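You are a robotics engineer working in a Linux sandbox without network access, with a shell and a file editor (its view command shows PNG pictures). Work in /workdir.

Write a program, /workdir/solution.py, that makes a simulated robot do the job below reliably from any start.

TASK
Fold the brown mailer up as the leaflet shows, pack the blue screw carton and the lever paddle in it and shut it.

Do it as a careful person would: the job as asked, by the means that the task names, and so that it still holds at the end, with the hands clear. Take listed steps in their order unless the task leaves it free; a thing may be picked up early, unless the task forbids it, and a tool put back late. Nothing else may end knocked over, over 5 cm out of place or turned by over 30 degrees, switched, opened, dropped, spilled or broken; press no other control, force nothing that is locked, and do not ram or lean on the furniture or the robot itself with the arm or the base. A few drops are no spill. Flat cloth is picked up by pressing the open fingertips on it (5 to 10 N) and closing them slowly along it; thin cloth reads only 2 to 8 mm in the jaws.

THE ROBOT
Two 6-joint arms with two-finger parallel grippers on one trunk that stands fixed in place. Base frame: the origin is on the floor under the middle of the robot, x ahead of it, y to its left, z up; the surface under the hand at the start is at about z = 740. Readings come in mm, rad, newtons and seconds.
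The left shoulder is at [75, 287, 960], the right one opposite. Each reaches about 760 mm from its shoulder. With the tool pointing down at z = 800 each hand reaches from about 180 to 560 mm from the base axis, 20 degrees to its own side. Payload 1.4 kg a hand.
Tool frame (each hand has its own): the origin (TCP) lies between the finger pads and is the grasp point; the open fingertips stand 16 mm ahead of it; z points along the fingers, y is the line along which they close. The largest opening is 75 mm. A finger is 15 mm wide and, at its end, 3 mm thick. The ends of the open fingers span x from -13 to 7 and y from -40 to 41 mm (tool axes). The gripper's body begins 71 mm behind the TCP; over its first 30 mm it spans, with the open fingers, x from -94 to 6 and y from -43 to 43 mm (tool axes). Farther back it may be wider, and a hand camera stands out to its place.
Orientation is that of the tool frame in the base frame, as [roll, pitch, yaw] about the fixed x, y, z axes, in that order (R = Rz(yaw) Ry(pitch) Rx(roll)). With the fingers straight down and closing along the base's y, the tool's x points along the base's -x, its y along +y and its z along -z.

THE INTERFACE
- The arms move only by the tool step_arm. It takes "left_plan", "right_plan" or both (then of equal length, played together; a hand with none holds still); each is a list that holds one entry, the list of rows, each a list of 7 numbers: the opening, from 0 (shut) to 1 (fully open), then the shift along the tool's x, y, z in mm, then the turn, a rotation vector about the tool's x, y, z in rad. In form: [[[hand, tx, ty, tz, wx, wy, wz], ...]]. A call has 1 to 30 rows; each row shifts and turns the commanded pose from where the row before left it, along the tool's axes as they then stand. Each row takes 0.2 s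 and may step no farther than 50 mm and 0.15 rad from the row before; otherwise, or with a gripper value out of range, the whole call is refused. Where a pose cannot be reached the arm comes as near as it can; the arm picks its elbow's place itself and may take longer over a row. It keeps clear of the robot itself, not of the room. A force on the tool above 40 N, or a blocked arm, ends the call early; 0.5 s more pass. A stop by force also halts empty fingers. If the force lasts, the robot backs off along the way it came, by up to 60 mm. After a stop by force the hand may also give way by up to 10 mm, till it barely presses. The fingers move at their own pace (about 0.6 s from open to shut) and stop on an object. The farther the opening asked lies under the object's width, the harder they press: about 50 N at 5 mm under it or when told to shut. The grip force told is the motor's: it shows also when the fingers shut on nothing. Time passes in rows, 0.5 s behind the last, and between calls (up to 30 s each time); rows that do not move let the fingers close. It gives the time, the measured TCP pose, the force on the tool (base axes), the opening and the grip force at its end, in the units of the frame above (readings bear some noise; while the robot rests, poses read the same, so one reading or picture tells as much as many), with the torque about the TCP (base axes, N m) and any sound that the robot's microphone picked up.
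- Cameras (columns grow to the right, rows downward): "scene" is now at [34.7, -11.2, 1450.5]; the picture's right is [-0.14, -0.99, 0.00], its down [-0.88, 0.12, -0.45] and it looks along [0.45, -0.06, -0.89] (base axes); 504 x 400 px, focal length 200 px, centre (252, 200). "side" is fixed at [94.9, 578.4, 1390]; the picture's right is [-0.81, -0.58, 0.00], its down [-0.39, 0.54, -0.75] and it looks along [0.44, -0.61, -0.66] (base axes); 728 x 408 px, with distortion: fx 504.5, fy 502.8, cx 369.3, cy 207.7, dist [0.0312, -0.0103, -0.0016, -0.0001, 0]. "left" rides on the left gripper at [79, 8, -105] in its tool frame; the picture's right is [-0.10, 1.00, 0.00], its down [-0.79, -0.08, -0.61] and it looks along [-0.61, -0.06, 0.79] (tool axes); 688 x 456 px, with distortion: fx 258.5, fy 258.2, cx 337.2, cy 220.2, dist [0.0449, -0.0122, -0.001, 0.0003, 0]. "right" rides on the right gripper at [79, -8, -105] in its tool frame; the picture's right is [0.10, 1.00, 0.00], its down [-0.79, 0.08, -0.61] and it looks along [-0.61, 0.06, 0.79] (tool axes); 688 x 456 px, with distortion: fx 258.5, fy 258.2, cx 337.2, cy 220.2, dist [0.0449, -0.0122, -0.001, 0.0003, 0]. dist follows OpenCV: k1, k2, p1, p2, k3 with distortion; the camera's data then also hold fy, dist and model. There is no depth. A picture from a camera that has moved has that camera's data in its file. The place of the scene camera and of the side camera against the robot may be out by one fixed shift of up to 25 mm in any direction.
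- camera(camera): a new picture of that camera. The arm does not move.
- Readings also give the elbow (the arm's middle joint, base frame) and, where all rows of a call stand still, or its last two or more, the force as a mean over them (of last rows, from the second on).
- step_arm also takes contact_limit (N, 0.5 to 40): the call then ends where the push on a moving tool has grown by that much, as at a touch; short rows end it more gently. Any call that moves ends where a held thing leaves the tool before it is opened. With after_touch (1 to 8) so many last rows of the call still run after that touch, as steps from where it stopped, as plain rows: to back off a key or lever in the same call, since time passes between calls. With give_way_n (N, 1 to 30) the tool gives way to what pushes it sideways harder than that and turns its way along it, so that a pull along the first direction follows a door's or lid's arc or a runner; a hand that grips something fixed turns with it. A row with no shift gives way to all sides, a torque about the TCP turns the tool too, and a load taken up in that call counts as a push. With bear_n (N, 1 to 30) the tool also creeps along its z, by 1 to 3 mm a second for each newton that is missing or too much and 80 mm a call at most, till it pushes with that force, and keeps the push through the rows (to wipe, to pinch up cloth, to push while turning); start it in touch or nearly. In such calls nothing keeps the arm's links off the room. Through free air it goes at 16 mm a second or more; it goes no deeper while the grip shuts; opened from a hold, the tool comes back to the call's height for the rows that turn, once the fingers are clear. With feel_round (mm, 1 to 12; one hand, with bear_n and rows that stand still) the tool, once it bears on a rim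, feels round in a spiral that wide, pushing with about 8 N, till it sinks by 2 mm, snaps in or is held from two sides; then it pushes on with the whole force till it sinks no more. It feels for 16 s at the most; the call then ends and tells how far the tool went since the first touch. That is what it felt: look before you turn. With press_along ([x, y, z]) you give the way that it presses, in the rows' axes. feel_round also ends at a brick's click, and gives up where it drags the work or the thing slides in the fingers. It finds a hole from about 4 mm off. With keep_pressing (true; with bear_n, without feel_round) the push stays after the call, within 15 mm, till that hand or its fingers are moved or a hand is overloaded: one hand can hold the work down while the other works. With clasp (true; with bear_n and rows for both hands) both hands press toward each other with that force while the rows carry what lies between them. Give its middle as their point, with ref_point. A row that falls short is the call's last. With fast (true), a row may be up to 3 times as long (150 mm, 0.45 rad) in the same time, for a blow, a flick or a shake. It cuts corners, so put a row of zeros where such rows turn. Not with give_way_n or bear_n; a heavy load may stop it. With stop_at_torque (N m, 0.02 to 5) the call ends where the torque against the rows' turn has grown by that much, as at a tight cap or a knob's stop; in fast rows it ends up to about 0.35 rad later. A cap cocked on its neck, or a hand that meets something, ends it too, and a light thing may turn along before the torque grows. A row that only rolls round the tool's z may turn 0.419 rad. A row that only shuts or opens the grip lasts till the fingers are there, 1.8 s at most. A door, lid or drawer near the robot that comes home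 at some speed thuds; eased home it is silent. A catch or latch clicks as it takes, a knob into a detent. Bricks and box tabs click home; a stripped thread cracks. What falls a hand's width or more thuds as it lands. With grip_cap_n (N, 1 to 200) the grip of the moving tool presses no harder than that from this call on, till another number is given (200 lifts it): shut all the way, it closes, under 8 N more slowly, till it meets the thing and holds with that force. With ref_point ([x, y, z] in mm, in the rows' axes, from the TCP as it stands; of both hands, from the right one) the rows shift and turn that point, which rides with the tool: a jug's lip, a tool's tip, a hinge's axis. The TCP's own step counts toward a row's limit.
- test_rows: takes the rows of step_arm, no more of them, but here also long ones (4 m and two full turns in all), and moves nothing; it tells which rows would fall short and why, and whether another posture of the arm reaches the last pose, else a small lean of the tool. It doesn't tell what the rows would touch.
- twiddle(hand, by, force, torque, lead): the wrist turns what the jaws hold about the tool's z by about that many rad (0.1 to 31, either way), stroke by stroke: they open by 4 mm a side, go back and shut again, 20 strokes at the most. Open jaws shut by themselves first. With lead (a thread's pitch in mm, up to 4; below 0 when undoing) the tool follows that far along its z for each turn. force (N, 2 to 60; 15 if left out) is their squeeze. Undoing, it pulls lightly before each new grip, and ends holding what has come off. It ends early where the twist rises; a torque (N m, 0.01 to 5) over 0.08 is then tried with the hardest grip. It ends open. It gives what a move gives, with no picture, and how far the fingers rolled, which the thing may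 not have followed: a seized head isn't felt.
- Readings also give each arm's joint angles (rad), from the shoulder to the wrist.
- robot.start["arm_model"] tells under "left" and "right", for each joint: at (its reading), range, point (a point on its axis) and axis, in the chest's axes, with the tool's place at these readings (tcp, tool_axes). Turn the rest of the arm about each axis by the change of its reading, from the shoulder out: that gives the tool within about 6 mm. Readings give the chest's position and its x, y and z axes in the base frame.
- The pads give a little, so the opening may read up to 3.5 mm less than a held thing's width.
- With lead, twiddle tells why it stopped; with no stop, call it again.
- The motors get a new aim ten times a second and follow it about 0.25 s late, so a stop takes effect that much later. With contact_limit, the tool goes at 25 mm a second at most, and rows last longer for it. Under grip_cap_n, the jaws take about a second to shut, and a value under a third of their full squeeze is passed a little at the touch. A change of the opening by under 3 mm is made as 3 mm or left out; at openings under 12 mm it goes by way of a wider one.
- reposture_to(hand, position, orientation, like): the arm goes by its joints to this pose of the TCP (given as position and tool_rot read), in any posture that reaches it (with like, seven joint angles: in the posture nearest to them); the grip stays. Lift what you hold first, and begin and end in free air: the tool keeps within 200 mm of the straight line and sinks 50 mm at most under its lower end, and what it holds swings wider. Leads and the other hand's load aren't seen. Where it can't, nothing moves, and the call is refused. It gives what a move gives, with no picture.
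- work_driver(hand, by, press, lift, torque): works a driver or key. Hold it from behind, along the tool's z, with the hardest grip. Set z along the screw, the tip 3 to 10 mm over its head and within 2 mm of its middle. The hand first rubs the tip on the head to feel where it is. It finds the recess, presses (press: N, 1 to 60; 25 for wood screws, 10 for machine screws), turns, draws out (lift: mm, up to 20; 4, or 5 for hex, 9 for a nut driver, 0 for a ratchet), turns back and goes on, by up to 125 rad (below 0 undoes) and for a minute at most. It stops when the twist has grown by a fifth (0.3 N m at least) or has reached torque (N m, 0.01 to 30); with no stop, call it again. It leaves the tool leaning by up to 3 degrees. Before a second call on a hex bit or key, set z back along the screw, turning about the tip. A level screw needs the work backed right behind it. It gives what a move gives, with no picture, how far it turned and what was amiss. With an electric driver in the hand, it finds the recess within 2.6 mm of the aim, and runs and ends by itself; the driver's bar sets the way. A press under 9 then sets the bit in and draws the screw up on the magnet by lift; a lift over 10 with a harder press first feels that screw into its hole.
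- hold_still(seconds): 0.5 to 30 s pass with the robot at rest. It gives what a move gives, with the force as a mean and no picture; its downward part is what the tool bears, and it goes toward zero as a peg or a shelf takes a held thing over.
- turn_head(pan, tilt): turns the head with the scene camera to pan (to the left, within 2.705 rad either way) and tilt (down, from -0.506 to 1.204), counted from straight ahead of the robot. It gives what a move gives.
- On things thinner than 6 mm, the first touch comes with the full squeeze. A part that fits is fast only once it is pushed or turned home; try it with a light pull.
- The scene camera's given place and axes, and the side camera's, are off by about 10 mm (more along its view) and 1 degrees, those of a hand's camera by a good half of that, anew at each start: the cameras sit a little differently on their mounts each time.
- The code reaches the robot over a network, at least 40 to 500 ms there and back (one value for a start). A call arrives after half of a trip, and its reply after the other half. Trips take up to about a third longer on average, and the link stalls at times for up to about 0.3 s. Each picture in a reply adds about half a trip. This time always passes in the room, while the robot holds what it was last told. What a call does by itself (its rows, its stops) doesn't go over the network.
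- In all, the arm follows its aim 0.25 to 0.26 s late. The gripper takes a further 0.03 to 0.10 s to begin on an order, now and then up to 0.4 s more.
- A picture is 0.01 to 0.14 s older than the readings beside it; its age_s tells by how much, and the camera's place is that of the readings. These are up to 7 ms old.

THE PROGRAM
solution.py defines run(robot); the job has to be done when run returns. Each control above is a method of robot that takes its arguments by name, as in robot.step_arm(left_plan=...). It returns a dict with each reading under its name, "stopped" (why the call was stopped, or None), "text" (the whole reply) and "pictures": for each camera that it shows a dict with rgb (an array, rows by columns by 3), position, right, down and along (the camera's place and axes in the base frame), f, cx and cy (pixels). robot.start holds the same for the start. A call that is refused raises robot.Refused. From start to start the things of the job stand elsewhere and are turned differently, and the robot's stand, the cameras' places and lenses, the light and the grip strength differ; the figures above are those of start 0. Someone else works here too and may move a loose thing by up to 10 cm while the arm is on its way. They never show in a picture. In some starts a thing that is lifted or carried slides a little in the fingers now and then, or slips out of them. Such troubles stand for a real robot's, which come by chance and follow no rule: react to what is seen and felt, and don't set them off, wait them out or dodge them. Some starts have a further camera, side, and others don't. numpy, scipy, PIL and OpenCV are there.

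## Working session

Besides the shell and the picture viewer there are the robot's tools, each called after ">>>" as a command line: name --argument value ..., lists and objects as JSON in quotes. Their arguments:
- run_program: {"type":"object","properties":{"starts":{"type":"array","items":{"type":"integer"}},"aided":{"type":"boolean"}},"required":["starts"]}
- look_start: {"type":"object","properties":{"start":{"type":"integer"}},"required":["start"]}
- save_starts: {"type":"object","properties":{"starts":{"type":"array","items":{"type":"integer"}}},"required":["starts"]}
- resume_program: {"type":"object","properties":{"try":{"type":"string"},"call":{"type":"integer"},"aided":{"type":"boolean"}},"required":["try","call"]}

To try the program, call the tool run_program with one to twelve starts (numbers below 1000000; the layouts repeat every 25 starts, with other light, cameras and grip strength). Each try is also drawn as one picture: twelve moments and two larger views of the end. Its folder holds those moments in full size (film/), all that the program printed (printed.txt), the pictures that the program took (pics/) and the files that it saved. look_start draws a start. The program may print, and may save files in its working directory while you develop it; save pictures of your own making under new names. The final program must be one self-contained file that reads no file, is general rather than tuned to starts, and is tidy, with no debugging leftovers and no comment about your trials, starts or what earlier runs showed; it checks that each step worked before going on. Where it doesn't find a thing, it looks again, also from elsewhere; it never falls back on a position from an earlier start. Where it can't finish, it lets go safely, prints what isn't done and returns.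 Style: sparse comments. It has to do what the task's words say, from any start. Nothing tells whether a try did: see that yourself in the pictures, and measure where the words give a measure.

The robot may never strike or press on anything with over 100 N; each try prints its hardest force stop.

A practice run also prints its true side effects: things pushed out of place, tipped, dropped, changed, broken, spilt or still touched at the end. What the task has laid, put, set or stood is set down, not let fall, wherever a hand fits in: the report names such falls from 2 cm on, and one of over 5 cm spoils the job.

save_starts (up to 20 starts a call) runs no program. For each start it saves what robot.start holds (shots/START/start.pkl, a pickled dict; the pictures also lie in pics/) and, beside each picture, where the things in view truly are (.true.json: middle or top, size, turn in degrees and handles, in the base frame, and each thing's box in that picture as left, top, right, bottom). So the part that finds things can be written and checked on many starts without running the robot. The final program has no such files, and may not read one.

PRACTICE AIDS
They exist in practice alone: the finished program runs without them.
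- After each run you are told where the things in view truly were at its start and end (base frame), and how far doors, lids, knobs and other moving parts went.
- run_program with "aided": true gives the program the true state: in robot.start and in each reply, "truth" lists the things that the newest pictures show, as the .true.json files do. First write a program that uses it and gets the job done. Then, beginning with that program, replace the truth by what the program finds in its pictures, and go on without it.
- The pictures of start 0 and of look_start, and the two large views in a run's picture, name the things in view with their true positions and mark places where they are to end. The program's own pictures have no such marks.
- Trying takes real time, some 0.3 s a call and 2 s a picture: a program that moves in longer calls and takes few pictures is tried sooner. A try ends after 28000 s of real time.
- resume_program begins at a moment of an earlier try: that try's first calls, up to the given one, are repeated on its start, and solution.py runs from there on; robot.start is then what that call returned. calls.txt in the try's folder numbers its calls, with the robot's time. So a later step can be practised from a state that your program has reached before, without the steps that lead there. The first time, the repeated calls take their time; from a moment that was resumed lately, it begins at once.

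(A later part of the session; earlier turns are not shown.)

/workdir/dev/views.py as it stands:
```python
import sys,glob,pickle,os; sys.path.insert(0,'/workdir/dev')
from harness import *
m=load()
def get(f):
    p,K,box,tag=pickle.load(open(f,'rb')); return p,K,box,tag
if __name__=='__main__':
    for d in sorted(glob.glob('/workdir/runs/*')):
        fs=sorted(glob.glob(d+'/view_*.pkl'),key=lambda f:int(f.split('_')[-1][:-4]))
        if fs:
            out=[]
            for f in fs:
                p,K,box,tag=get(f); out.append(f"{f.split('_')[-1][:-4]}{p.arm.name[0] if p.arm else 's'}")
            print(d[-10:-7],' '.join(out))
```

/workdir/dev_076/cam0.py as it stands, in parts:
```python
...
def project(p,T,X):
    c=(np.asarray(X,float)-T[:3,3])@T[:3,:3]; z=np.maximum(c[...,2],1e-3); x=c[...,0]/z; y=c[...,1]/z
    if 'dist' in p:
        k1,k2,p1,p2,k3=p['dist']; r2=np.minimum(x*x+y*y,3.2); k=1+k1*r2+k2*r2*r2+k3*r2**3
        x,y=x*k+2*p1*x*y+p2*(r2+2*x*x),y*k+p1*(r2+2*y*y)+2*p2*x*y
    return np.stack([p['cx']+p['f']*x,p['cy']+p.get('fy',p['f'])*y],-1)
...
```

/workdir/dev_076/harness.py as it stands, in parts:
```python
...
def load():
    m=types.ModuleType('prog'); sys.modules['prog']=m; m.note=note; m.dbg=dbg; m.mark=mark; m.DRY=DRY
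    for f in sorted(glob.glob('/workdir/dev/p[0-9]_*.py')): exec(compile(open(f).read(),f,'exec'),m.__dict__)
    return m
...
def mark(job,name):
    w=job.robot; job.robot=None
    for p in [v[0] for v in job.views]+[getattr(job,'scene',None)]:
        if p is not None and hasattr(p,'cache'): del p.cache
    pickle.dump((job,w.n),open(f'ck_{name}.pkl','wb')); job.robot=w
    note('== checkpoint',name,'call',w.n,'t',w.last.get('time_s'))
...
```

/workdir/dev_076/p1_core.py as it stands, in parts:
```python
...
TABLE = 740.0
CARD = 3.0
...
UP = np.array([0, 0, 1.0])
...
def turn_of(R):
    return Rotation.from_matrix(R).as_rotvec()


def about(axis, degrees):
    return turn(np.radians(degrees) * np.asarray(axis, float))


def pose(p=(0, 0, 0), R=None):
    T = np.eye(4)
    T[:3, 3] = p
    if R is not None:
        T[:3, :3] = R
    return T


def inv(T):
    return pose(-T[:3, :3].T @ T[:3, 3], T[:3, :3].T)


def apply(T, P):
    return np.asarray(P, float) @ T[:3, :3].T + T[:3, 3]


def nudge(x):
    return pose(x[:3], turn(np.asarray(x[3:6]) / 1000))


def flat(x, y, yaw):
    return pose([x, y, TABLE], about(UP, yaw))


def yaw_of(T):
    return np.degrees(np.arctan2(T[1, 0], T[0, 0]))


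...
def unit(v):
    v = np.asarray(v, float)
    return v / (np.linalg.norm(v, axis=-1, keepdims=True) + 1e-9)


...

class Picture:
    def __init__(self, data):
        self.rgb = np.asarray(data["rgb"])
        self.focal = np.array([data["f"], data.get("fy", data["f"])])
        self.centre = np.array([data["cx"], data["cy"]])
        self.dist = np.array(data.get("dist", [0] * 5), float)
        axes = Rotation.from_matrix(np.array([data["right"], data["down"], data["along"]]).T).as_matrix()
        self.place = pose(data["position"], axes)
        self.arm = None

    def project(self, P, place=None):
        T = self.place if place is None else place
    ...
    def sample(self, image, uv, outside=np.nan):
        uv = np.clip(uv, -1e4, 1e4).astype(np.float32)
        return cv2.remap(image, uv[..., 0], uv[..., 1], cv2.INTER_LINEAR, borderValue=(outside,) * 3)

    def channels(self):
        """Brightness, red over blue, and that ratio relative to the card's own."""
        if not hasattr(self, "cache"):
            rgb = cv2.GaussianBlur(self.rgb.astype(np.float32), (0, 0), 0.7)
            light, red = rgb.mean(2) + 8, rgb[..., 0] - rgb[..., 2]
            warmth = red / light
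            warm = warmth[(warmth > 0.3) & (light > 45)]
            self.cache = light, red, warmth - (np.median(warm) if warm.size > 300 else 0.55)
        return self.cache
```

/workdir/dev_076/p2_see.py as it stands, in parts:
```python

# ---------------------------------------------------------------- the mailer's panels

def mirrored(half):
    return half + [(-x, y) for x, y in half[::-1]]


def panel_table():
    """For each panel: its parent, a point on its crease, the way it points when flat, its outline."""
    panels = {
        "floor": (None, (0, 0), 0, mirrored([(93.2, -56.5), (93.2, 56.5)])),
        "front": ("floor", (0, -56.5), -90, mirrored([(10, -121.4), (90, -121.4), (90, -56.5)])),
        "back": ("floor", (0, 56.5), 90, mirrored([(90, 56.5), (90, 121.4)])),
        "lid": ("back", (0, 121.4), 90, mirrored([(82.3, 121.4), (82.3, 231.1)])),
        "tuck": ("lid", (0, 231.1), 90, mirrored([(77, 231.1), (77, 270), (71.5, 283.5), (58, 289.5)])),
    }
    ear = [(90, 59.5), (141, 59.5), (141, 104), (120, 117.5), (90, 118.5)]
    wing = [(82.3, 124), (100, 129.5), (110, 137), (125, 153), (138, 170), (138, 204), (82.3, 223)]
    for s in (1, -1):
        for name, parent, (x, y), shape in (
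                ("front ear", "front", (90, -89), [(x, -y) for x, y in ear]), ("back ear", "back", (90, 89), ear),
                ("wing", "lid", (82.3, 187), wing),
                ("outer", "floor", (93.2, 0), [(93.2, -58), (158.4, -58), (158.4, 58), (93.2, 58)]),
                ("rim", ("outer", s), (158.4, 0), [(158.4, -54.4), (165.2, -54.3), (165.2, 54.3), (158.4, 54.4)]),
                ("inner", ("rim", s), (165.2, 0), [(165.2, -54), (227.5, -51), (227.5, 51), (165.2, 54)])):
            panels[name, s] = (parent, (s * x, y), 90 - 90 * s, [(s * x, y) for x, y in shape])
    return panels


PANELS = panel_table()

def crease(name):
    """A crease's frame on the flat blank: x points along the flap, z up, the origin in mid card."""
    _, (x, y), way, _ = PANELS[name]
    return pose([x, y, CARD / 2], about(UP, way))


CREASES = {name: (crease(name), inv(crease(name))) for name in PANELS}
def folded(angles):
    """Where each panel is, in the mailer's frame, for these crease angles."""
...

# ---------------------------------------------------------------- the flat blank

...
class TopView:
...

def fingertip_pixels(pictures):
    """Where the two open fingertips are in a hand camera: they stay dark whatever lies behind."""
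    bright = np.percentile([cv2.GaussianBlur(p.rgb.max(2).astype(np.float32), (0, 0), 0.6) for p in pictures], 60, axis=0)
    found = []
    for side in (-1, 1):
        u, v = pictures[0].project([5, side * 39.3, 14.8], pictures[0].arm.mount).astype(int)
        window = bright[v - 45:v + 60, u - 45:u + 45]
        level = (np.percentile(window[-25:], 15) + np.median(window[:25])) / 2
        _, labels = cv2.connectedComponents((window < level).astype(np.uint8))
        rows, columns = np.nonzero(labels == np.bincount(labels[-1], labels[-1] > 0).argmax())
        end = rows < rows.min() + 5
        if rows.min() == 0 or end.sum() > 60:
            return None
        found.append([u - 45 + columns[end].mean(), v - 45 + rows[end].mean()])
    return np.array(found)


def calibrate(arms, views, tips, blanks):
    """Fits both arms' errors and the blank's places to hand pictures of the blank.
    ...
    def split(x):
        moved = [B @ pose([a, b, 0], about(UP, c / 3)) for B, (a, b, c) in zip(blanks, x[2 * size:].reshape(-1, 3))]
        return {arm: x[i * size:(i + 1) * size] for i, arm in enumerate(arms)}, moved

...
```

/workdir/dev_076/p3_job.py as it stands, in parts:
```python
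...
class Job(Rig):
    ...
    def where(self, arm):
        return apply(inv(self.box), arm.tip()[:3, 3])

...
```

View /workdir/v/s.jpg

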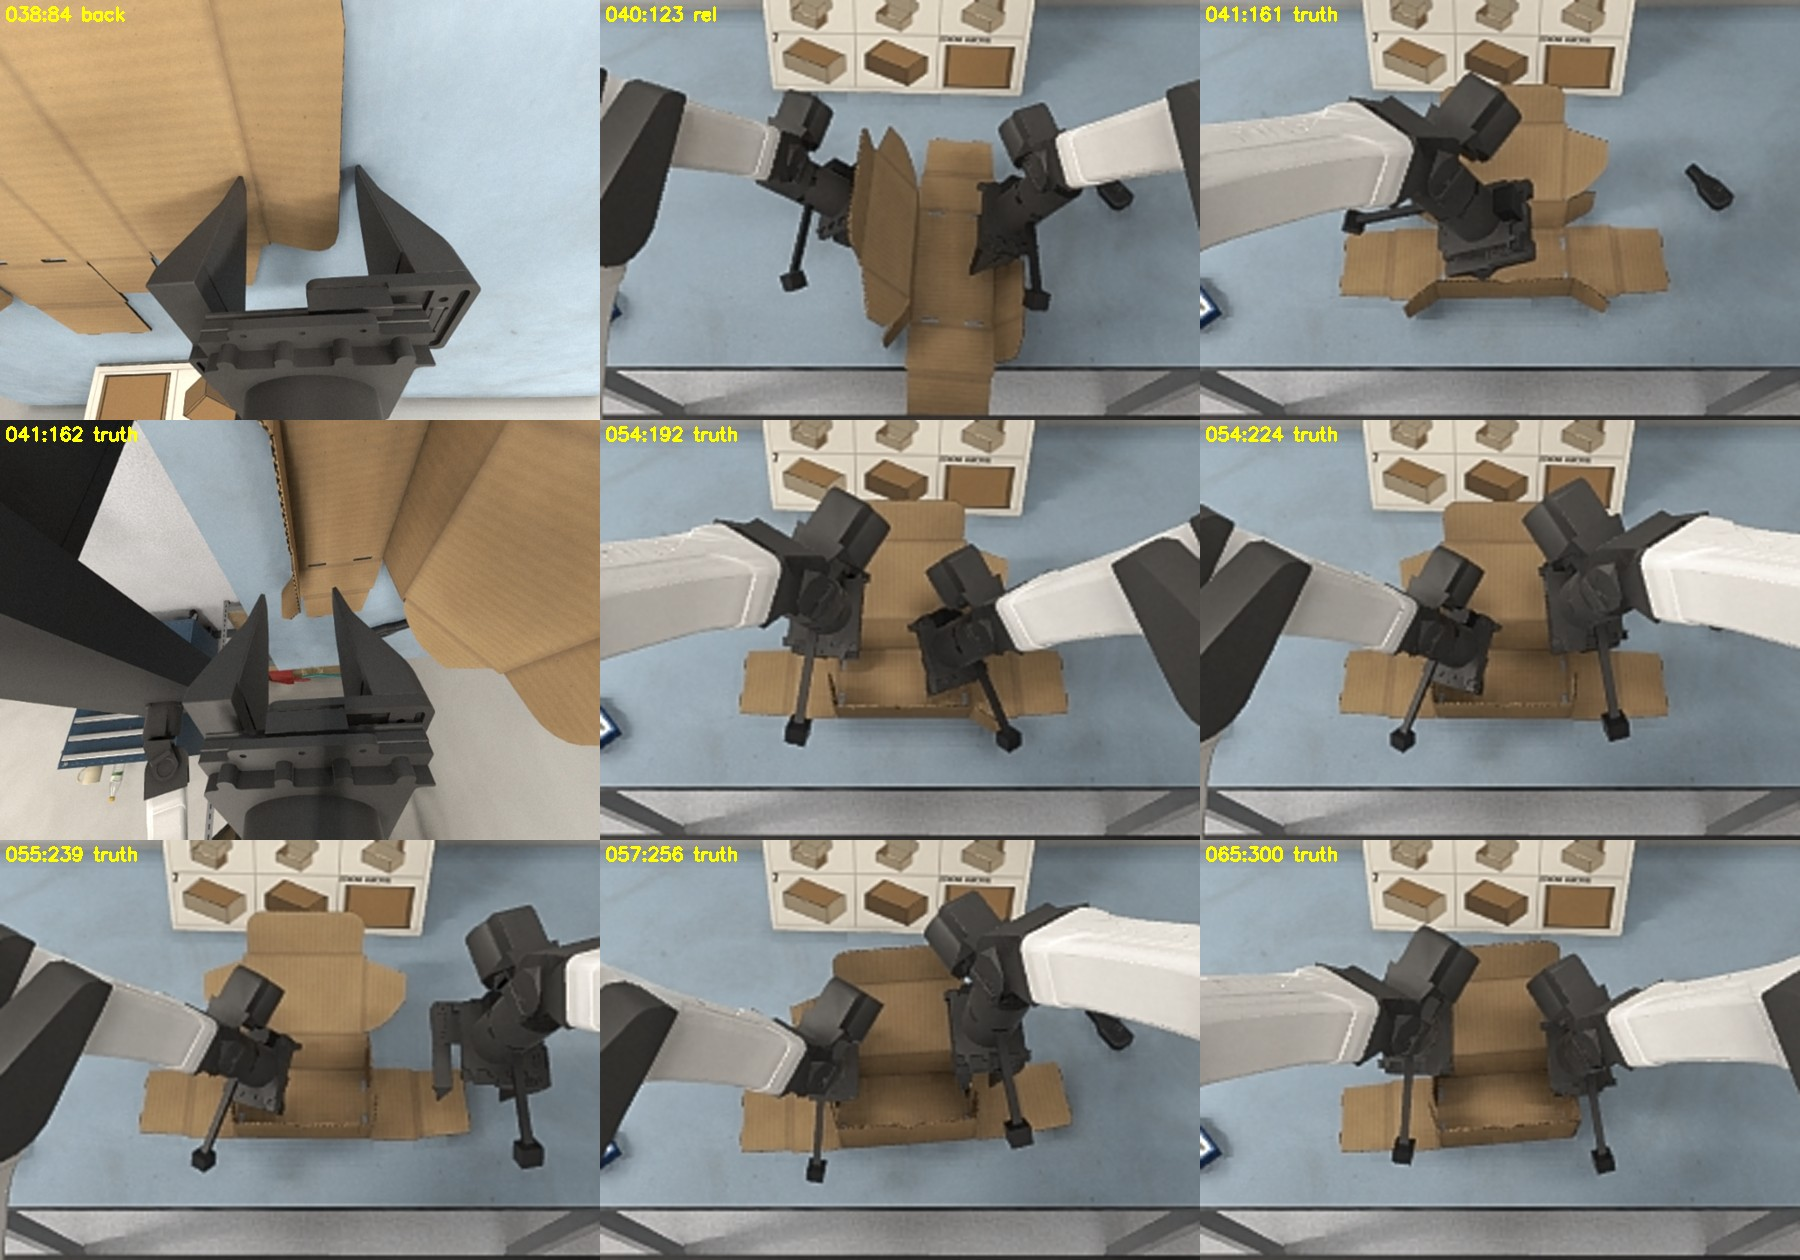

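```bash
cd /workdir; cat > dev/an11.py <<'E'
import sys; sys.path.insert(0,'/workdir/dev')
from views import *
import cv2
j,n=pickle.load(open('/workdir/runs/009_start8/ck_cal.pkl','rb'))
print(len(j.views), j.box, j.scene.place)
s=0.5; X,Y=np.meshgrid(np.arange(-240,240,s),np.arange(300,-135,-s)); P=np.stack([X,Y,np.full(X.shape,3.0)],-1)
acc=[]
for p,place,info,i in j.views:
    uv=p.project(P,place); im=p.sample(p.rgb.astype(np.float32),uv); d=np.linalg.norm(P-place[:3,3],axis=-1)
    dark=cv2.dilate((np.nan_to_num(im.mean(2),nan=0)<0).astype(np.uint8),np.ones((3,3)))
    fin=(uv[...,1]>165)&(abs(uv[...,0]-337)<210)
    im[fin|(d>380)]=np.nan; acc.append(im/np.nanmedian(im[(abs(X)<80)&(Y<220)&(Y>-110)].reshape(-1,3),0)*[190,150,100])
import warnings; warnings.simplefilter('ignore')
im=np.nan_to_num(np.nanmedian(acc,0)).clip(0,255).astype(np.uint8)
im=cv2.resize(im,None,fx=2,fy=2,interpolation=cv2.INTER_CUBIC)
for name,(_,_,_,sh) in m.PANELS.items():
    pts=np.array([[(x+240)*4+0.5,(300-y)*4+0.5] for x,y in sh]); cv2.polylines(im,[np.round(pts*16).astype(np.int32)],True,(255,0,0),1,cv2.LINE_AA,4)
cv2.imwrite('/workdir/v/s.jpg',im[:,:1100,::-1],[1,92])
E
python dev/an11.py
```

```text
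17 [[  0.2   1.    0.  411.2]
 [ -1.    0.2   0.  -15.4]
 [  0.    0.    1.  740. ]
 [  0.    0.    0.    1. ]] [[   0.    -0.9    0.5   35.2]
 [  -1.    -0.     0.     0. ]
 [   0.    -0.5   -0.9 1450.4]
 [   0.     0.     0.     1. ]]
```

View /workdir/v/s.jpg

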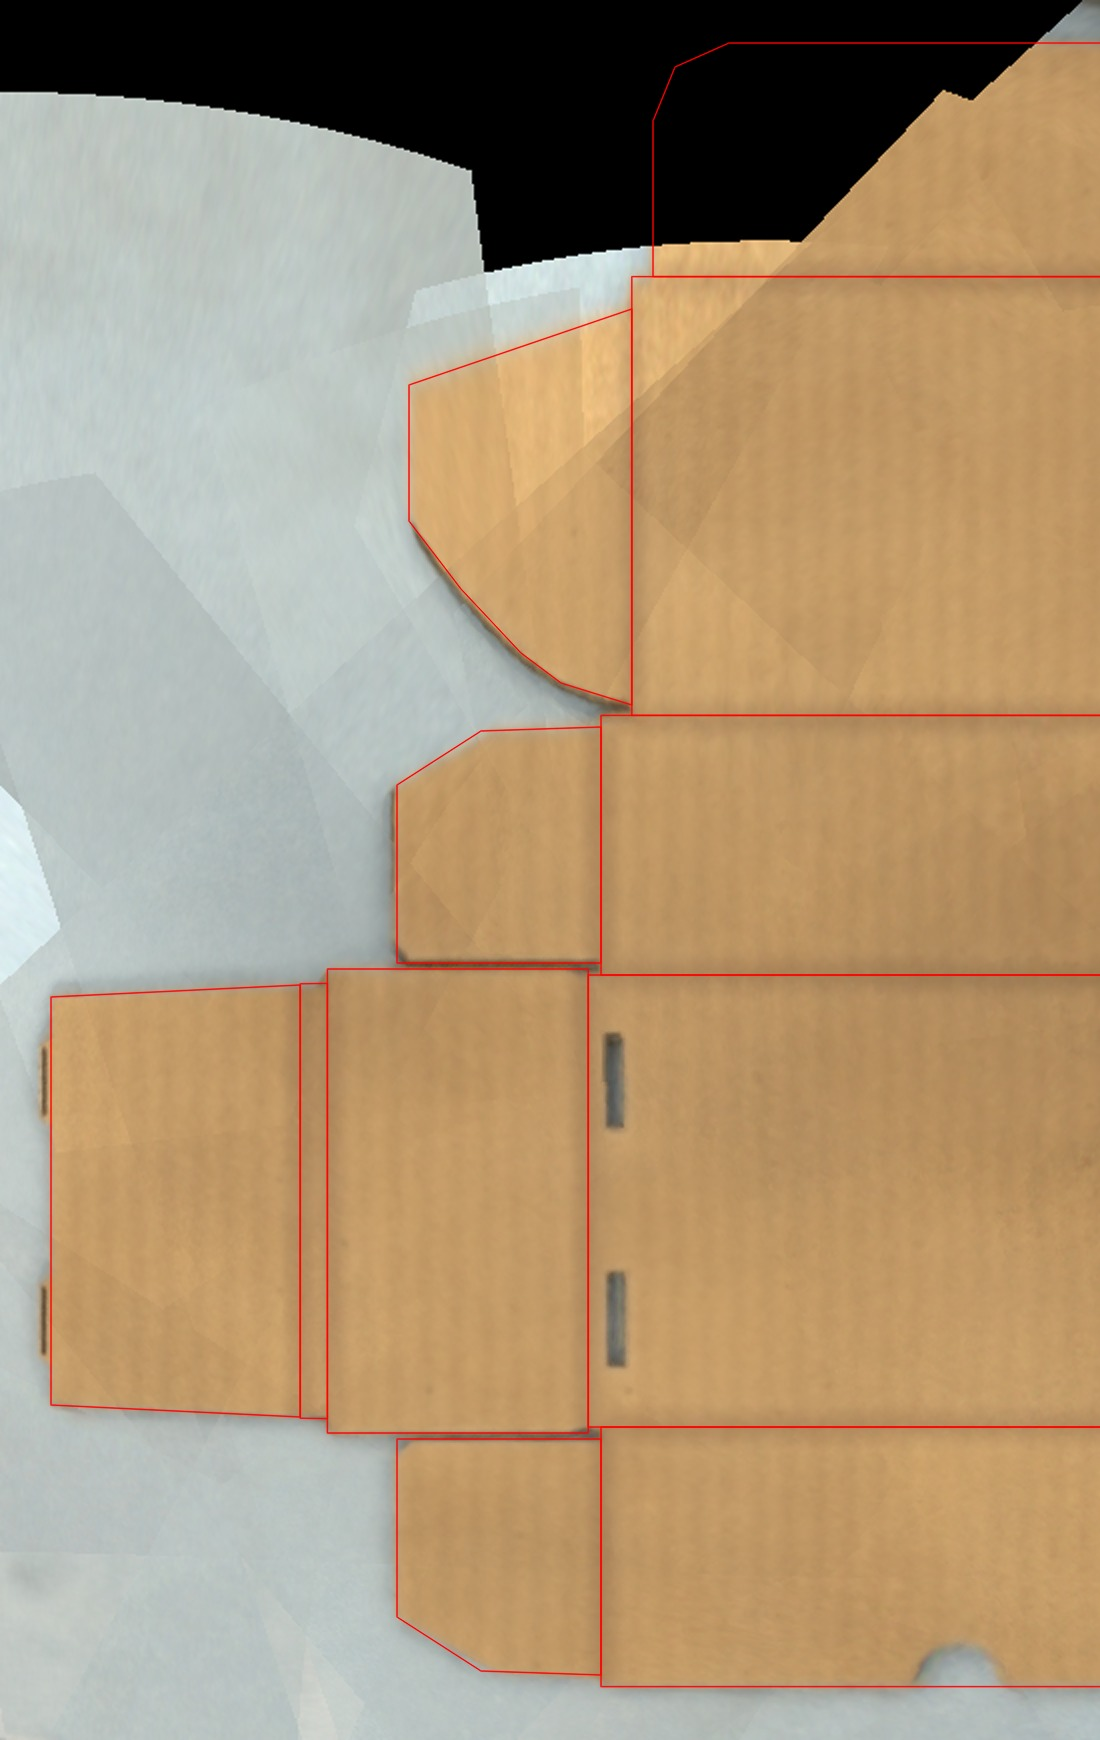

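```bash
cd /workdir; python - <<'E'
s=open('dev/p2_see.py').read()
head=s[:s.index('def crease(name)')]
head=head.replace('mirrored([(10, -121.4), (90, -121.4), (90, -56.5)])','mirrored([(3, -111.5), (8, -115), (10, -121.4), (90, -121.4), (90, -56.5)])')
head=head.replace('''    for s in (1, -1):
        for name, parent''','''    inner = [(165.2, 54), (227.5, 51), (227.5, 41), (230.3, 39), (230.3, 21), (227.5, 19)]
    for s in (1, -1):
        for name, parent''')
head=head.replace('[(165.2, -54), (227.5, -51), (227.5, 51), (165.2, 54)]','inner + [(x, -y) for x, y in inner[::-1]]')
head=head.replace('''# ---------------------------------------------------------------- the mailer's panels
''','''# ---------------------------------------------------------------- the mailer's panels
# The mailer's frame: origin under the middle of its floor, x to its right, y toward the lid.

HALF_DEPTH = 56.5

''')
mid=s[s.index('def crease(name)'):s.index('# ---------------------------------------------------------------- the flat blank')]
tail=s[s.index('def fingertip_pixels'):]
new='''def lineage(name):
    return [name, *lineage(PANELS[name][0])] if name else []


def edge_samples():
    """Points in mid card along all outlines: their panel, place and direction."""
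    rows = []
    for k, shape in enumerate(OUTLINES):
        for a, b in zip(shape, np.roll(shape, -1, 0)):
            count = int(np.linalg.norm(b - a) / 5)
            rows += [(k, a + (b - a) * (i + 0.5) / count, unit(b - a)) for i in range(count)]
    return map(np.array, zip(*rows))


def flat_map():
    """Which panel lies at each half millimetre of the flat blank."""
    labels = np.full((1200, 1200), 255, np.uint8)
    for k, shape in enumerate(OUTLINES):
        cv2.fillPoly(labels, [np.round((shape[:, :2] + 300) * 32).astype(np.int32)], k, shift=4)
    return labels


NAMES = list(PANELS)
OUTLINES = [np.array([(x, y, CARD / 2) for x, y in PANELS[name][3]]) for name in NAMES]
OWNER, EDGE_POINTS, EDGE_WAYS = edge_samples()
FLAT_MAP = flat_map()


def placed(box, angles):
    return box @ np.array(list(folded(angles).values()))


def first_hit(places, eye, rays):
    """How many of its own lengths each ray goes before it meets card."""
    depth = np.full(len(rays), np.inf)
    for k, T in enumerate(places):
        origin, way = apply(inv(T), eye), rays @ T[:3, :3]
        for z in (0, CARD):
            s = (z - origin[2]) / np.where(np.abs(way[:, 2]) < 1e-6, 1e-6, way[:, 2])
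            x, y = np.clip((origin[:2] + s[:, None] * way[:, :2] + 300) * 2 + 0.5, 0, 1199).astype(int).T
            depth = np.where((s > 0) & (FLAT_MAP[y, x] == k), np.minimum(depth, s), depth)
    return depth


def silhouette(places, eye):
    """The mailer's outline as seen from eye: points, their outward directions and their panels."""
    R, owner = np.tile(places[OWNER, :3, :3], (2, 1, 1)), np.tile(OWNER, 2)
    points = np.einsum("nij,nj->ni", R, np.tile(EDGE_POINTS, (2, 1))) + places[owner, :3, 3]
    out = unit(np.cross(points - eye, np.einsum("nij,nj->ni", R, np.r_[EDGE_WAYS, -EDGE_WAYS])))
    points += R[:, :, 2] * np.sign((R[:, :, 2] * out).sum(1, keepdims=True)) * CARD / 2
    for step in (0.9, 6):
        free = np.isinf(first_hit(places, eye, points + step * out - eye))
        points, out, owner = points[free], out[free], owner[free]
    return points, out, owner


# ---------------------------------------------------------------- finding things

def find_edges(picture, camera, points, out, reach):
    """How many mm further out the step from card to background lies; where none shows, nan."""
    uv = picture.project(points, camera)
    across = picture.project(points + out, camera) - uv
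    scale = np.linalg.norm(across, axis=1) + 1e-6
    span = np.clip(np.ceil(reach * np.median(scale)), 2, 40)
    steps = np.arange(-span - 3, span + 3.1, 0.5)
    light, red, tone = (picture.sample(c, uv[:, None] + unit(across)[:, None] * steps[:, None]) for c in picture.channels())
    drop = np.nan_to_num(red[:, 4:-8] - red[:, 8:-4])
    fits = (tone[:, :-12] > -0.22) & (tone[:, 12:] < -0.36) & (light[:, 12:] > 0.72 * light[:, :-12])
    score = np.where(fits, drop, 0)
    rows, best = np.arange(len(uv)), np.clip(score.argmax(1), 1, score.shape[1] - 2)
    a, b, c = (drop[rows, best + k] for k in (-1, 0, 1))
    offset = steps[6:-6][best] + 0.5 * np.clip(0.5 * (a - c) / np.minimum(a - 2 * b + c, -1e-3), -1, 1)
    good = (score[rows, best] > 6) & ((points - camera[:3, 3]) @ camera[:3, 2] > 30)
    return np.where(good, offset / scale, np.nan), scale


Fit = namedtuple("Fit", "box angles cameras covariance share")


def fit_mailer(pictures, box, angles, loose, shift, wobble, reaches=(20, 12, 8, 5, 4, 4)):
    """Fits the mailer's outline to the pictures.

    loose, shift and wobble tell how far some creases (degrees), the mailer (mm) and each camera (mm) may be off.
    """
    count = 3 + len(loose)
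    spread = np.r_[shift, shift, shift / 2, list(loose.values()), np.kron(wobble, [1, 1, 1, 3, 3, 3])] + 1e-3
    moves = np.array([[crease in lineage(name) for crease in loose] for name in NAMES], float)
    x = np.zeros(len(spread))

    def state():
        return (box @ pose([x[0], x[1], 0], about(UP, x[2])), {**angles, **{n: angles.get(n, 0) + d for n, d in zip(loose, x[3:])}},
                [p.place @ nudge(d) for p, d in zip(pictures, x[count:].reshape(-1, 6))])

    for reach in reaches:
        B, bent, cameras = state()
        places = placed(B, bent)
        hinges = [places[NAMES.index(name)] @ CREASES[name][0] for name in loose]
        rows, offsets, noise = [], [], []
        for i, (picture, camera) in enumerate(zip(pictures, cameras)):
            points, out, owner = silhouette(places, camera[:3, 3])
            offset, scale = find_edges(picture, camera, points, out, reach)
            J = np.zeros((len(points), len(x)))
            J[:, :2] = out @ box[:3, :2]
            J[:, 2] = np.radians(np.cross(points - B[:3, 3], out)[:, 2])
            for k, H in enumerate(hinges):
                J[:, 3 + k] = np.radians(np.cross(points - H[:3, 3], out) @ -H[:3, 1]) * moves[owner, k]
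            J[:, count + 6 * i:][:, :6] = -np.c_[out @ camera[:3, :3], np.cross(points - camera[:3, 3], out) @ camera[:3, :3] / 1000]
            rows.append(J), offsets.append(offset), noise.append(np.hypot(0.5, 0.25 / scale))
        found = np.isfinite(np.concatenate(offsets))
        J, offset, noise = (np.concatenate(v)[found] for v in (rows, offsets, noise))
        step = np.zeros(len(x))
        for slack in (1, 0.5, 0.25, 0.25):
            weight = 0.25 / (noise ** 2 + (reach / 16) ** 2) / (1 + ((offset - J @ step) / (noise + reach * slack)) ** 2) ** 2
            covariance = np.linalg.inv(J.T @ (J * weight[:, None]) + np.diag(spread ** -2.0))
            step = covariance @ (J.T @ (weight * offset) - x / spread ** 2)
        x += step
    return Fit(*state(), covariance, (np.abs(offset - J @ step) < 2.5 * noise).sum() / len(found))


def overlap(pictures, box, angles):
    """How much card, less how much table, the mailer would cover in the pictures (cm²)."""
    corners = [apply(T, shape) for T, shape in zip(placed(box, angles), OUTLINES)]
    ends, total = np.cumsum([len(c) for c in corners])[:-1], 0
    for picture in pictures:
        kinds, zoom = picture.kinds()
        mask = np.zeros(kinds.shape, np.uint8)
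        pixels = np.clip((picture.project(np.concatenate(corners)) + 0.5) * zoom - 0.5, -2000, 2000)
        for shape in np.split(np.round(pixels * 16).astype(np.int32), ends):
            cv2.fillPoly(mask, [shape], 1, shift=4)
        total += kinds[mask > 0].sum() * (np.linalg.norm(picture.place[:3, 3] - box[:3, 3]) / picture.focal[0] / zoom) ** 2 / 100
    return total


def scan_mailer(pictures, box, angles, loose, shift):
    """A coarse search, one number at a time, for where the mailer's shape covers the most card."""
    spread = np.array([shift, shift, shift / 2, *loose.values()], float)

    def state(x):
        return box @ pose([x[0], x[1], 0], about(UP, x[2])), {**angles, **{n: angles.get(n, 0) + d for n, d in zip(loose, x[3:])}}

    x = np.zeros(len(spread))
    for width in (3, 2, 1):
        for k in np.argsort(-spread, kind="stable")[:(spread >= 4).sum()]:
            tries = [x + d * spread[k] * np.eye(len(x))[k] for d in np.linspace(-width, width, 15)]
            x = max(tries, key=lambda t: overlap(pictures, *state(t)) - ((t / spread) ** 2).sum())
    return state(x)


class TopView:
    """A picture laid out on a level plane."""

    def __init__(self, picture, z=TABLE, x=(80, 900), y=(-750, 750), size=4.0):
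        self.size = size
        X, Y = np.meshgrid(np.arange(*x, size), np.arange(*y, size), indexing="ij")
        self.xy = np.stack([X, Y], -1)
        uv = picture.project(np.stack([X, Y, np.full(X.shape, z)], -1))
        self.light, self.red, self.tone = (picture.sample(c, uv) for c in picture.channels())
        self.rgb = picture.sample(picture.rgb.astype(np.float32), uv)

    def search(self, likeness, shapes, border):
        """The best place and turn for a flat shape where likeness is 1 on it and -1 beside it, with a score up to 1."""
        half = int((max(np.linalg.norm(shape[:, :2], axis=1).max() for shape in shapes) + border) / self.size) + 1
        likeness = np.pad(np.nan_to_num(likeness), half).astype(np.float32)
        best = (-np.inf, None)
        for yaw in range(0, 360, 4):
            mask = np.zeros((2 * half + 1,) * 2, np.uint8)
            for shape in shapes:
                corners = shape[:, :2] @ about(UP, yaw)[:2, :2].T / self.size + half
                cv2.fillPoly(mask, [np.round(corners[:, ::-1] * 16).astype(np.int32)], 1, shift=4)
            ring = cv2.dilate(mask, np.ones((2 * int(border / self.size) + 1,) * 2, np.uint8)) - mask
            match = cv2.matchTemplate(likeness, (0.6 * mask / mask.sum() - 0.4 * ring / ring.sum()).astype(np.float32), cv2.TM_CCORR)
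            i, j = np.unravel_index(match.argmax(), match.shape)
            if match[i, j] > best[0]:
                best = (match[i, j], flat(*self.xy[i, j], yaw))
        return best


def search_blank(picture):
    view = TopView(picture, x=(50, 1000), y=(-750, 750), size=6.0)
    score, place = view.search(np.sign(view.tone + 0.25), OUTLINES, 18)
    return place if score > 0.6 else None


'''
open('dev/p2_see.py','w').write(head+mid+new+tail)
s=open('dev/p1_core.py').read()
s=s.rstrip('\n')+'''

    def kinds(self):
        """A small map of the picture, 1 on card and -1 on the table, and its scale."""
        if not hasattr(self, "small"):
            light, red, tone = self.channels()
            kinds = ((tone > -0.22) & (light > 30)) - 1.0 * ((red / light < -0.07) & (light > 60))
            zoom = 0.5 if self.arm else 1
            self.small = cv2.resize(kinds, None, fx=zoom, fy=zoom, interpolation=cv2.INTER_AREA), zoom
        return self.small
'''
open('dev/p1_core.py','w').write(s)
E
cat > dev/an12.py <<'E'
import sys; sys.path.insert(0,'/workdir/dev')
from views import *
import time
globals().update({k:v for k,v in m.__dict__.items() if k[0]!='_' and k not in('load',)})
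j,n=pickle.load(open('/workdir/runs/009_start8/ck_cal.pkl','rb'))
for p,place,info,i in j.views:
    t=time.time(); f=fit_mailer([p],j.box,{}, {},0,[15],(40,25,15,8,4,3,3))
    D=inv(j.box@place)@f.cameras[0]; print(D[:3,3],turn_of(D[:3,:3])*1000,round(f.share,2),np.sqrt(np.diag(f.covariance))[3:],np.sqrt(np.diag(np.linalg.inv(info))),round(time.time()-t,2))
t=time.time(); B=search_blank(j.scene); print(B[:2,3],yaw_of(B),time.time()-t)
f=fit_mailer([j.scene],j.box,{}, {},0,[10],(40,25,15,8,4,3,3)); D=inv(j.scene.place)@f.cameras[0]; print(D[:3,3],turn_of(D[:3,:3])*1000,round(f.share,2),np.sqrt(np.diag(f.covariance))[3:])
pickle.dump(f.cameras[0],open('/tmp/scene8.pkl','wb'))
# colours of the table over starts
for k in range(25):
    S=pickle.load(open(f'/workdir/shots/{k}/start.pkl','rb')); out=[]
    for c in ('scene','left','right'):
        p=Picture(S['pictures'][c]); v=TopView(p,x=(340,650),y=(-500,500)); w=v.red/v.light; ok=(v.tone<-0.45)&(v.light>70)
        out+=[np.round(np.percentile(w[ok],[10,50,90])*100),round(float(np.median(v.light[ok]))),round(float(np.nanmedian(w-v.tone))*100)]
    print(k,*out)
E
python dev/an12.py
```

```text
[ 0.6 -1.  -0.1] [-2.2 -1.3 -0.7] 0.63 [0.8 0.9 0.3 2.2 2.2 1.4] [1.  1.  0.3 2.6 2.7 1.9] 0.06
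[ 1.7 -0.2  0.3] [-0.3 -3.9 -0.8] 0.62 [0.8 0.5 0.3 1.7 2.  0.8] [0.9 0.6 0.2 2.  2.3 0.9] 0.06
[-0.6 -0.3 -0.1] [-0.8  1.6  0.5] 0.61 [1.1 0.7 0.3 2.1 2.7 1.1] [1.3 0.7 0.3 2.1 3.  1.4] 0.05
[-0.5 -0.4 -0.1] [-1.1  0.9 -0.3] 0.59 [1.1 0.5 0.4 1.7 2.8 0.9] [1.  0.4 0.3 1.5 2.4 1. ] 0.06
[-0.5 -1.   0. ] [-2.8  1.3  0.4] 0.46 [0.8 0.8 0.6 2.1 2.1 1.2] [0.9 0.7 0.7 2.1 2.4 1.3] 0.06
[-0.9 -1.3 -0.4] [-3.1  1.8  0.4] 0.5 [1.6 1.1 0.5 3.  4.  1.2] [1.8 1.2 0.5 3.2 4.4 1.4] 0.05
[-1.  -0.6  0.2] [-1.5  2.3  0.9] 0.68 [0.6 0.4 0.3 1.2 1.5 1. ] [0.5 0.4 0.2 1.2 1.4 1.1] 0.05
[ 0.4 -1.2 -0.8] [-2.1 -0.  -0.9] 0.72 [0.5 0.4 0.3 1.2 1.2 1. ] [0.3 0.3 0.2 1.  1.  1.1] 0.05
[-1.  -0.6  0.7] [-2.7  3.8  0.7] 0.38 [1.9 1.5 1.3 5.9 6.8 1.5] [1.7 1.6 1.  5.6 5.6 1.5] 0.06
[-1.1 -0.7  0. ] [-1.2  2.5  1. ] 0.72 [0.8 0.7 0.4 1.7 1.8 0.9] [1.  0.8 0.4 2.  2.4 1. ] 0.05
[-0.7  0.3  0.3] [1.2 1.5 0.5] 0.59 [0.7 0.6 0.4 2.  2.  0.8] [0.6 0.6 0.3 2.2 1.8 0.7] 0.05
[-0.8 -0.2  0.5] [-0.3  2.4  0.3] 0.54 [1.1 0.9 0.6 2.7 3.1 1. ] [1.3 1.  0.7 3.2 3.6 1.1] 0.06
[-0.4  0.1 -0.6] [0.6 0.5 0.2] 0.43 [1.7 0.5 0.5 1.7 4.6 1.2] [2.5 0.7 0.5 2.2 6.7 1.4] 0.06
[-0.7 -1.6 -0.5] [-3.5  1.5 -1.8] 0.51 [0.8 0.8 0.3 2.4 2.3 1.4] [0.7 0.9 0.4 2.8 2.3 1.7] 0.05
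[-0.  -1.3 -0.6] [-3.1  0.6 -0.7] 0.61 [0.6 0.8 0.4 2.3 1.6 1. ] [0.7 0.8 0.4 2.4 1.8 1.3] 0.05
[ 1.1 -1.2 -0.3] [-2.  -2.  -1.1] 0.76 [0.4 0.4 0.3 1.  1.1 0.9] [0.4 0.3 0.2 1.1 1.  0.9] 0.05
[ 0.2 -0.8 -0.3] [-1.6 -0.3  0.1] 0.66 [0.5 0.4 0.3 1.2 1.5 1.1] [0.4 0.3 0.2 1.  1.3 0.9] 0.05
[416. -30.] -80.00000000000003 0.13808059692382812
[-4.6 -2.9 11.3] [-6.9 -8.8  9.9] 0.98 [3.6 2.4 1.2 3.  4.3 1.2]
0 [-18. -16. -14.] 156 44 [-18. -16. -14.] 134 48 [-22. -20. -18.] 153 43
1 [-29. -28. -25.] 128 37 [-25. -24. -21.] 132 42 [-23. -21. -19.] 129 43
2 [-28. -27. -25.] 174 36 [-24. -22. -21.] 153 41 [-22. -20. -18.] 159 42
3 [-30. -28. -25.] 138 35 [-23. -21. -19.] 155 42 [-20. -18. -15.] 154 44
4 [-17. -15. -13.] 125 48 [-26. -23. -21.] 150 40 [-18. -17. -15.] 96 47
5 [-15. -14. -10.] 133 48 [-12. -10.  -7.] 150 53 [-21. -19. -17.] 148 43
6 [-26. -24. -22.] 134 40 [-25. -24. -22.] 128 41 [-20. -19. -17.] 156 42
7 [-19. -17. -15.] 143 46 [-16. -15. -13.] 157 49 [-16. -15. -13.] 128 49
8 [-15. -14. -11.] 153 49 [-14. -13. -10.] 168 50 [-18. -16. -15.] 115 46
9 [-16. -15. -13.] 183 47 [-5. -4. -2.] 151 59 [-16. -14. -12.] 153 48
10 [-24. -22. -20.] 126 42 [-18. -17. -15.] 129 48 [-28. -26. -24.] 135 37
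11 [-16. -15. -13.] 150 49 [-18. -17. -15.] 145 48 [-16. -14. -13.] 135 48
12 [-17. -15. -11.] 139 47 [-35. -33. -29.] 157 31 [-17. -15. -14.] 143 46
13 [-11.  -9.  -7.] 122 53 [-20. -19. -16.] 122 46 [-24. -22. -20.] 127 41
14 [-29. -28. -25.] 138 36 [-17. -16. -13.] 148 48 [-15. -13. -11.] 126 51
15 [-21. -19. -17.] 127 44 [-23. -22. -19.] 119 42 [-25. -23. -21.] 132 40
16 [-22. -20. -18.] 152 43 [-22. -20. -18.] 135 44 [-23. -21. -19.] 150 42
17 [-24. -22. -20.] 136 41 [-22. -20. -18.] 137 45 [-21. -19. -17.] 120 45
18 [-22. -20. -17.] 123 44 [-18. -15. -13.] 138 48 [-17. -15. -14.] 142 46
19 [-24. -22. -20.] 127 41 [-30. -28. -26.] 132 36 [-28. -26. -23.] 115 37
20 [-21. -20. -17.] 129 43 [-22. -21. -19.] 125 43 [-22. -20. -18.] 140 43
21 [-24. -22. -13.] 176 39 [-25. -23. -21.] 191 39 [-28. -26. -23.] 174 35
22 [-33. -32. -23.] 140 33 [-29. -27. -25.] 125 38 [-20. -18. -17.] 141 44
23 [-21. -19. -17.] 141 44 [-29. -27. -23.] 166 37 [-25. -23. -21.] 133 40
24 [-22. -21. -18.] 147 43 [-17. -16. -14.] 129 49 [-24. -22. -20.] 145 42
```

```bash
cd /workdir; python - <<'E'
s=open('dev/p1_core.py').read()
a=s.index('    def channels(self)')
s=s[:a]+'''    def channels(self):
        """Brightness, red over blue, and that ratio relative to the card's, as told from the table's."""
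        if self.cache is None:
            rgb = cv2.GaussianBlur(self.rgb.astype(np.float32), (0, 0), 0.7)
            light, red = rgb.mean(2) + 8, rgb[..., 0] - rgb[..., 2]
            warmth = np.where(light > 70, red / light, np.nan)
            table = self.sample(warmth, self.project(np.mgrid[340:660:8, -560:560:8, TABLE:TABLE + 1].T[0]))
            table = table[table < 0.05]
            self.cache = light, red, red / light - 0.64 - (np.percentile(table, 35) if table.size > 50 else -0.2)
        return self.cache

    def kinds(self):
        """A small map of the picture, 1 on card and -1 on the table, and its scale."""
        if self.small is None:
            light, _, tone = self.channels()
            kinds = ((tone > -0.22) & (light > 30)) - 1.0 * ((tone < -0.55) & (light > 60))
            zoom = 0.5 if self.arm else 1
            self.small = cv2.resize(kinds, None, fx=zoom, fy=zoom, interpolation=cv2.INTER_AREA), zoom
        return self.small
'''
s=s.replace('''class Picture:
    def __init__''','''class Picture:
    arm = cache = small = None

    def __init__''').replace('''        self.place = pose(data["position"], axes)
        self.arm = None
''','''        self.place = pose(data["position"], axes)
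''')
open('dev/p1_core.py','w').write(s)
s=open('dev/harness.py').read()
s=s.replace("if p is not None and hasattr(p,'cache'): del p.cache","if p is not None: p.cache=p.small=None")
open('dev/harness.py','w').write(s)
E
cat > dev/an12.py <<'E'
import sys; sys.path.insert(0,'/workdir/dev')
from views import *
import time
globals().update({k:v for k,v in m.__dict__.items() if k[0]!='_' and k not in('load',)})
j,n=pickle.load(open('/workdir/runs/009_start8/ck_cal.pkl','rb'))
B,mis=calibrate(j.arms,j.views,j.tips,j.blanks); print(mis,np.sqrt((mis**2).mean()),B[0][:2,3]); c0=[a.cal for a in j.arms]
V=[]
for p,place,info,i in j.views:
    f=fit_mailer([p],j.box,{}, {},0,[15],(40,25,15,8,4,3,3)); V.append((p,inv(j.box)@f.cameras[0],np.linalg.inv(f.covariance[3:,3:]),0))
B,mis=calibrate(j.arms,V,j.tips,j.blanks); print(mis,np.sqrt((mis**2).mean()),B[0][:2,3])
for a,c in zip(j.arms,c0): print(c,a.cal,sep='\n')
f=fit_mailer([j.scene],j.box,{}, {},0,[10],(40,25,15,8,4,3,3)); SC=f.cameras[0]
KEY={'front':'front wall','back':'back wall','lid':'lid','tuck':'tuck flap'}
for s,w in ((1,'right'),(-1,'left')):
    KEY.update({('front ear',s):w+' front ear',('back ear',s):w+' back ear',('wing',s):w+' lid wing',('outer',s):w+' outer wall',('rim',s):w+' wall top',('inner',s):w+' inner wall'})
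def truth(K):
    b=K['brown mailer']; return flat(b['centre'][0]-14.8,b['centre'][1]-2.4,b['yaw']-0.3),{k:K.get('brown mailer '+v,{}).get('now',0) for k,v in KEY.items()}
rng=np.random.default_rng(0); ims=[]
for a in '038:102 040:123 041:147 041:161 054:192 054:224 055:239 057:256 063:291 065:300 065:337 067:385 076:405 076:439 076:459'.split():
    r,n=a.split(':'); p,K,box,tag=get(glob.glob(f'/workdir/runs/{r}_*/view_{n}.pkl')[0]); p.place=SC; p.cache=None
    B,A=truth(K); loose={'back':10,'front':10,'lid':15,'tuck':15}
    if A[('outer',1)]>80: loose={'lid':15,'tuck':15}
    if A['lid']>80: loose={'lid':5}
    G=B@pose([*rng.normal(0,6,2),0],about(UP,rng.normal(0,3))); A0={**A,**{k:A[k]+rng.normal(0,s*.7) for k,s in loose.items()}}
    t=time.time(); G,A0=scan_mailer([p],G,A0,loose,8); t1=time.time(); f=fit_mailer([p],G,A0,loose,8,[0]); D=inv(B)@f.box
    print(a,D[:2,3],round(yaw_of(D),1),{k:(round(f.angles[k]-A[k])) for k in loose},'sd',np.sqrt(np.diag(f.covariance))[:3+len(loose)],round(f.share,2),round(t1-t,2),round(time.time()-t1,2))
    im=cv2.resize(p.rgb[90:270,130:380],None,fx=2.4,fy=2.4,interpolation=cv2.INTER_CUBIC)
    P,o,_=silhouette(placed(f.box,f.angles),SC[:3,3]); off,_=find_edges(p,SC,P,o,4)
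    for uv,d in zip((p.project(P)-[130,90]+.5)*2.4-.5,off): cv2.circle(im,tuple(np.round(uv).astype(int)),1,(0,255,0) if np.isfinite(d) else (255,0,0),-1)
    ims.append(im)
ims=ims[1:2]+ims[3:4]+ims[7:8]+ims[10:11]+ims[12:13]+ims[14:]
cv2.imwrite('/workdir/v/s.jpg',np.vstack([np.hstack(ims[i:i+3]) for i in range(0,len(ims),3)])[:,:,::-1],[1,90])
E
python dev/an12.py
```

```text
[0.9 0.6 1.5 1.4 1.  0.9 1.6 1.3 0.5 1.  0.5 1.  0.6 0.8 0.4 1.2 1.3] 1.0465269919751987 [411.2 -15.4]
[0.9 0.6 1.5 1.  0.8 0.8 1.5 1.2 0.4 0.9 0.5 1.  0.8 0.9 0.3 1.2 1.3] 0.9843389025509944 [411.5 -15.6]
[ -7.6   0.6   5.5   9.5  -8.7  -0.4   8.5   5.5  17.  -12.8 -11.5 -35.   -2.9   3.4  -8.4  -3.9  -4.7   1.1   2.4   1.2   0.6]
[ -7.8   1.    5.3   7.3  -9.1  -0.5   8.3   6.2  16.3 -13.6 -11.7 -36.1  -3.    3.5  -8.4  -3.6  -4.3   1.1   2.5   1.2   0.4]
[  7.6  -0.6  -0.2  -7.5  -9.8   0.4  -8.8  -1.1  23.4  71.6 -24.  -27.2   1.3   4.3   9.4   0.3  -4.   -8.6   3.1   1.6   0.8]
[  7.8  -1.    0.2  -4.2  -9.7   0.5  -9.4  -0.4  24.   71.  -23.1 -27.8   1.3   4.2   9.3  -0.   -4.1  -9.2   2.6   1.6   0.8]
038:102 [-1.1 -0.1] -0.1 {'back': 2, 'front': 1, 'lid': -4, 'tuck': 3} sd [0.4 0.2 0.1 1.5 0.4 2.4 1.5] 0.8 0.13 0.03
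040:123 [-0.6  0. ] -0.1 {'back': 0, 'front': 2, 'lid': 1, 'tuck': 1} sd [0.4 0.3 0.1 0.8 0.6 1.4 1.2] 0.65 0.13 0.03
041:147 [-0.4  0.3] -0.1 {'back': 0, 'front': 0, 'lid': 0, 'tuck': 1} sd [0.4 0.3 0.1 1.  0.4 1.8 1.4] 0.6 0.13 0.03
041:161 [0.1 0.5] -0.2 {'back': 1, 'front': -3, 'lid': -1, 'tuck': 3} sd [0.3 0.2 0.1 1.3 1.5 4.  3.5] 0.73 0.13 0.03
054:192 [-0.   0.3] -0.1 {'back': 0, 'front': -3, 'lid': 2, 'tuck': 1} sd [0.4 0.2 0.1 2.2 2.5 6.  4.8] 0.47 0.13 0.03
054:224 [0.  0.8] 0.2 {'back': 1, 'front': 14, 'lid': -4, 'tuck': 7} sd [0.4 0.2 0.1 1.5 9.5 4.6 3.5] 0.58 0.13 0.03
055:239 [0.3 0.9] 0.0 {'back': 0, 'front': 15, 'lid': 1, 'tuck': 5} sd [0.3 0.2 0.1 0.9 9.5 2.3 2.8] 0.77 0.13 0.03
057:256 [0.6 0.2] -0.7 {'back': -4, 'front': 9, 'lid': 11, 'tuck': 16} sd [0.3 0.2 0.1 4.7 9.5 9.5 6.1] 0.59 0.13 0.03
063:291 [-0.3  1. ] -0.4 {'lid': 2, 'tuck': 22} sd [0.4 0.3 0.2 1.2 2.6] 0.47 0.1 0.03
065:300 [-0.7  0.4] 0.1 {'lid': 12, 'tuck': -4} sd [ 0.4  0.3  0.2  4.3 13.6] 0.44 0.09 0.03
065:337 [-0.2  1. ] -0.3 {'lid': 2, 'tuck': 22} sd [0.2 0.3 0.1 0.7 1.4] 0.79 0.1 0.03
067:385 [-0.2  0.8] 0.2 {'lid': 2, 'tuck': 0} sd [0.3 0.3 0.1 0.7 1.4] 0.63 0.1 0.03
076:405 [-0.4  0.6] 0.2 {'lid': 2, 'tuck': 4} sd [ 0.3  0.3  0.2  0.2 13.7] 0.59 0.09 0.03
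076:439 [ 0.  -0.4] -0.8 {'lid': -7, 'tuck': 4} sd [ 0.4  0.3  0.3  5.4 11.3] 0.58 0.09 0.03
076:459 [ 0.1 -1. ] 0.1 {'lid': 7} sd [0.3 0.3 0.3 4.8] 0.58 0.08 0.03
```

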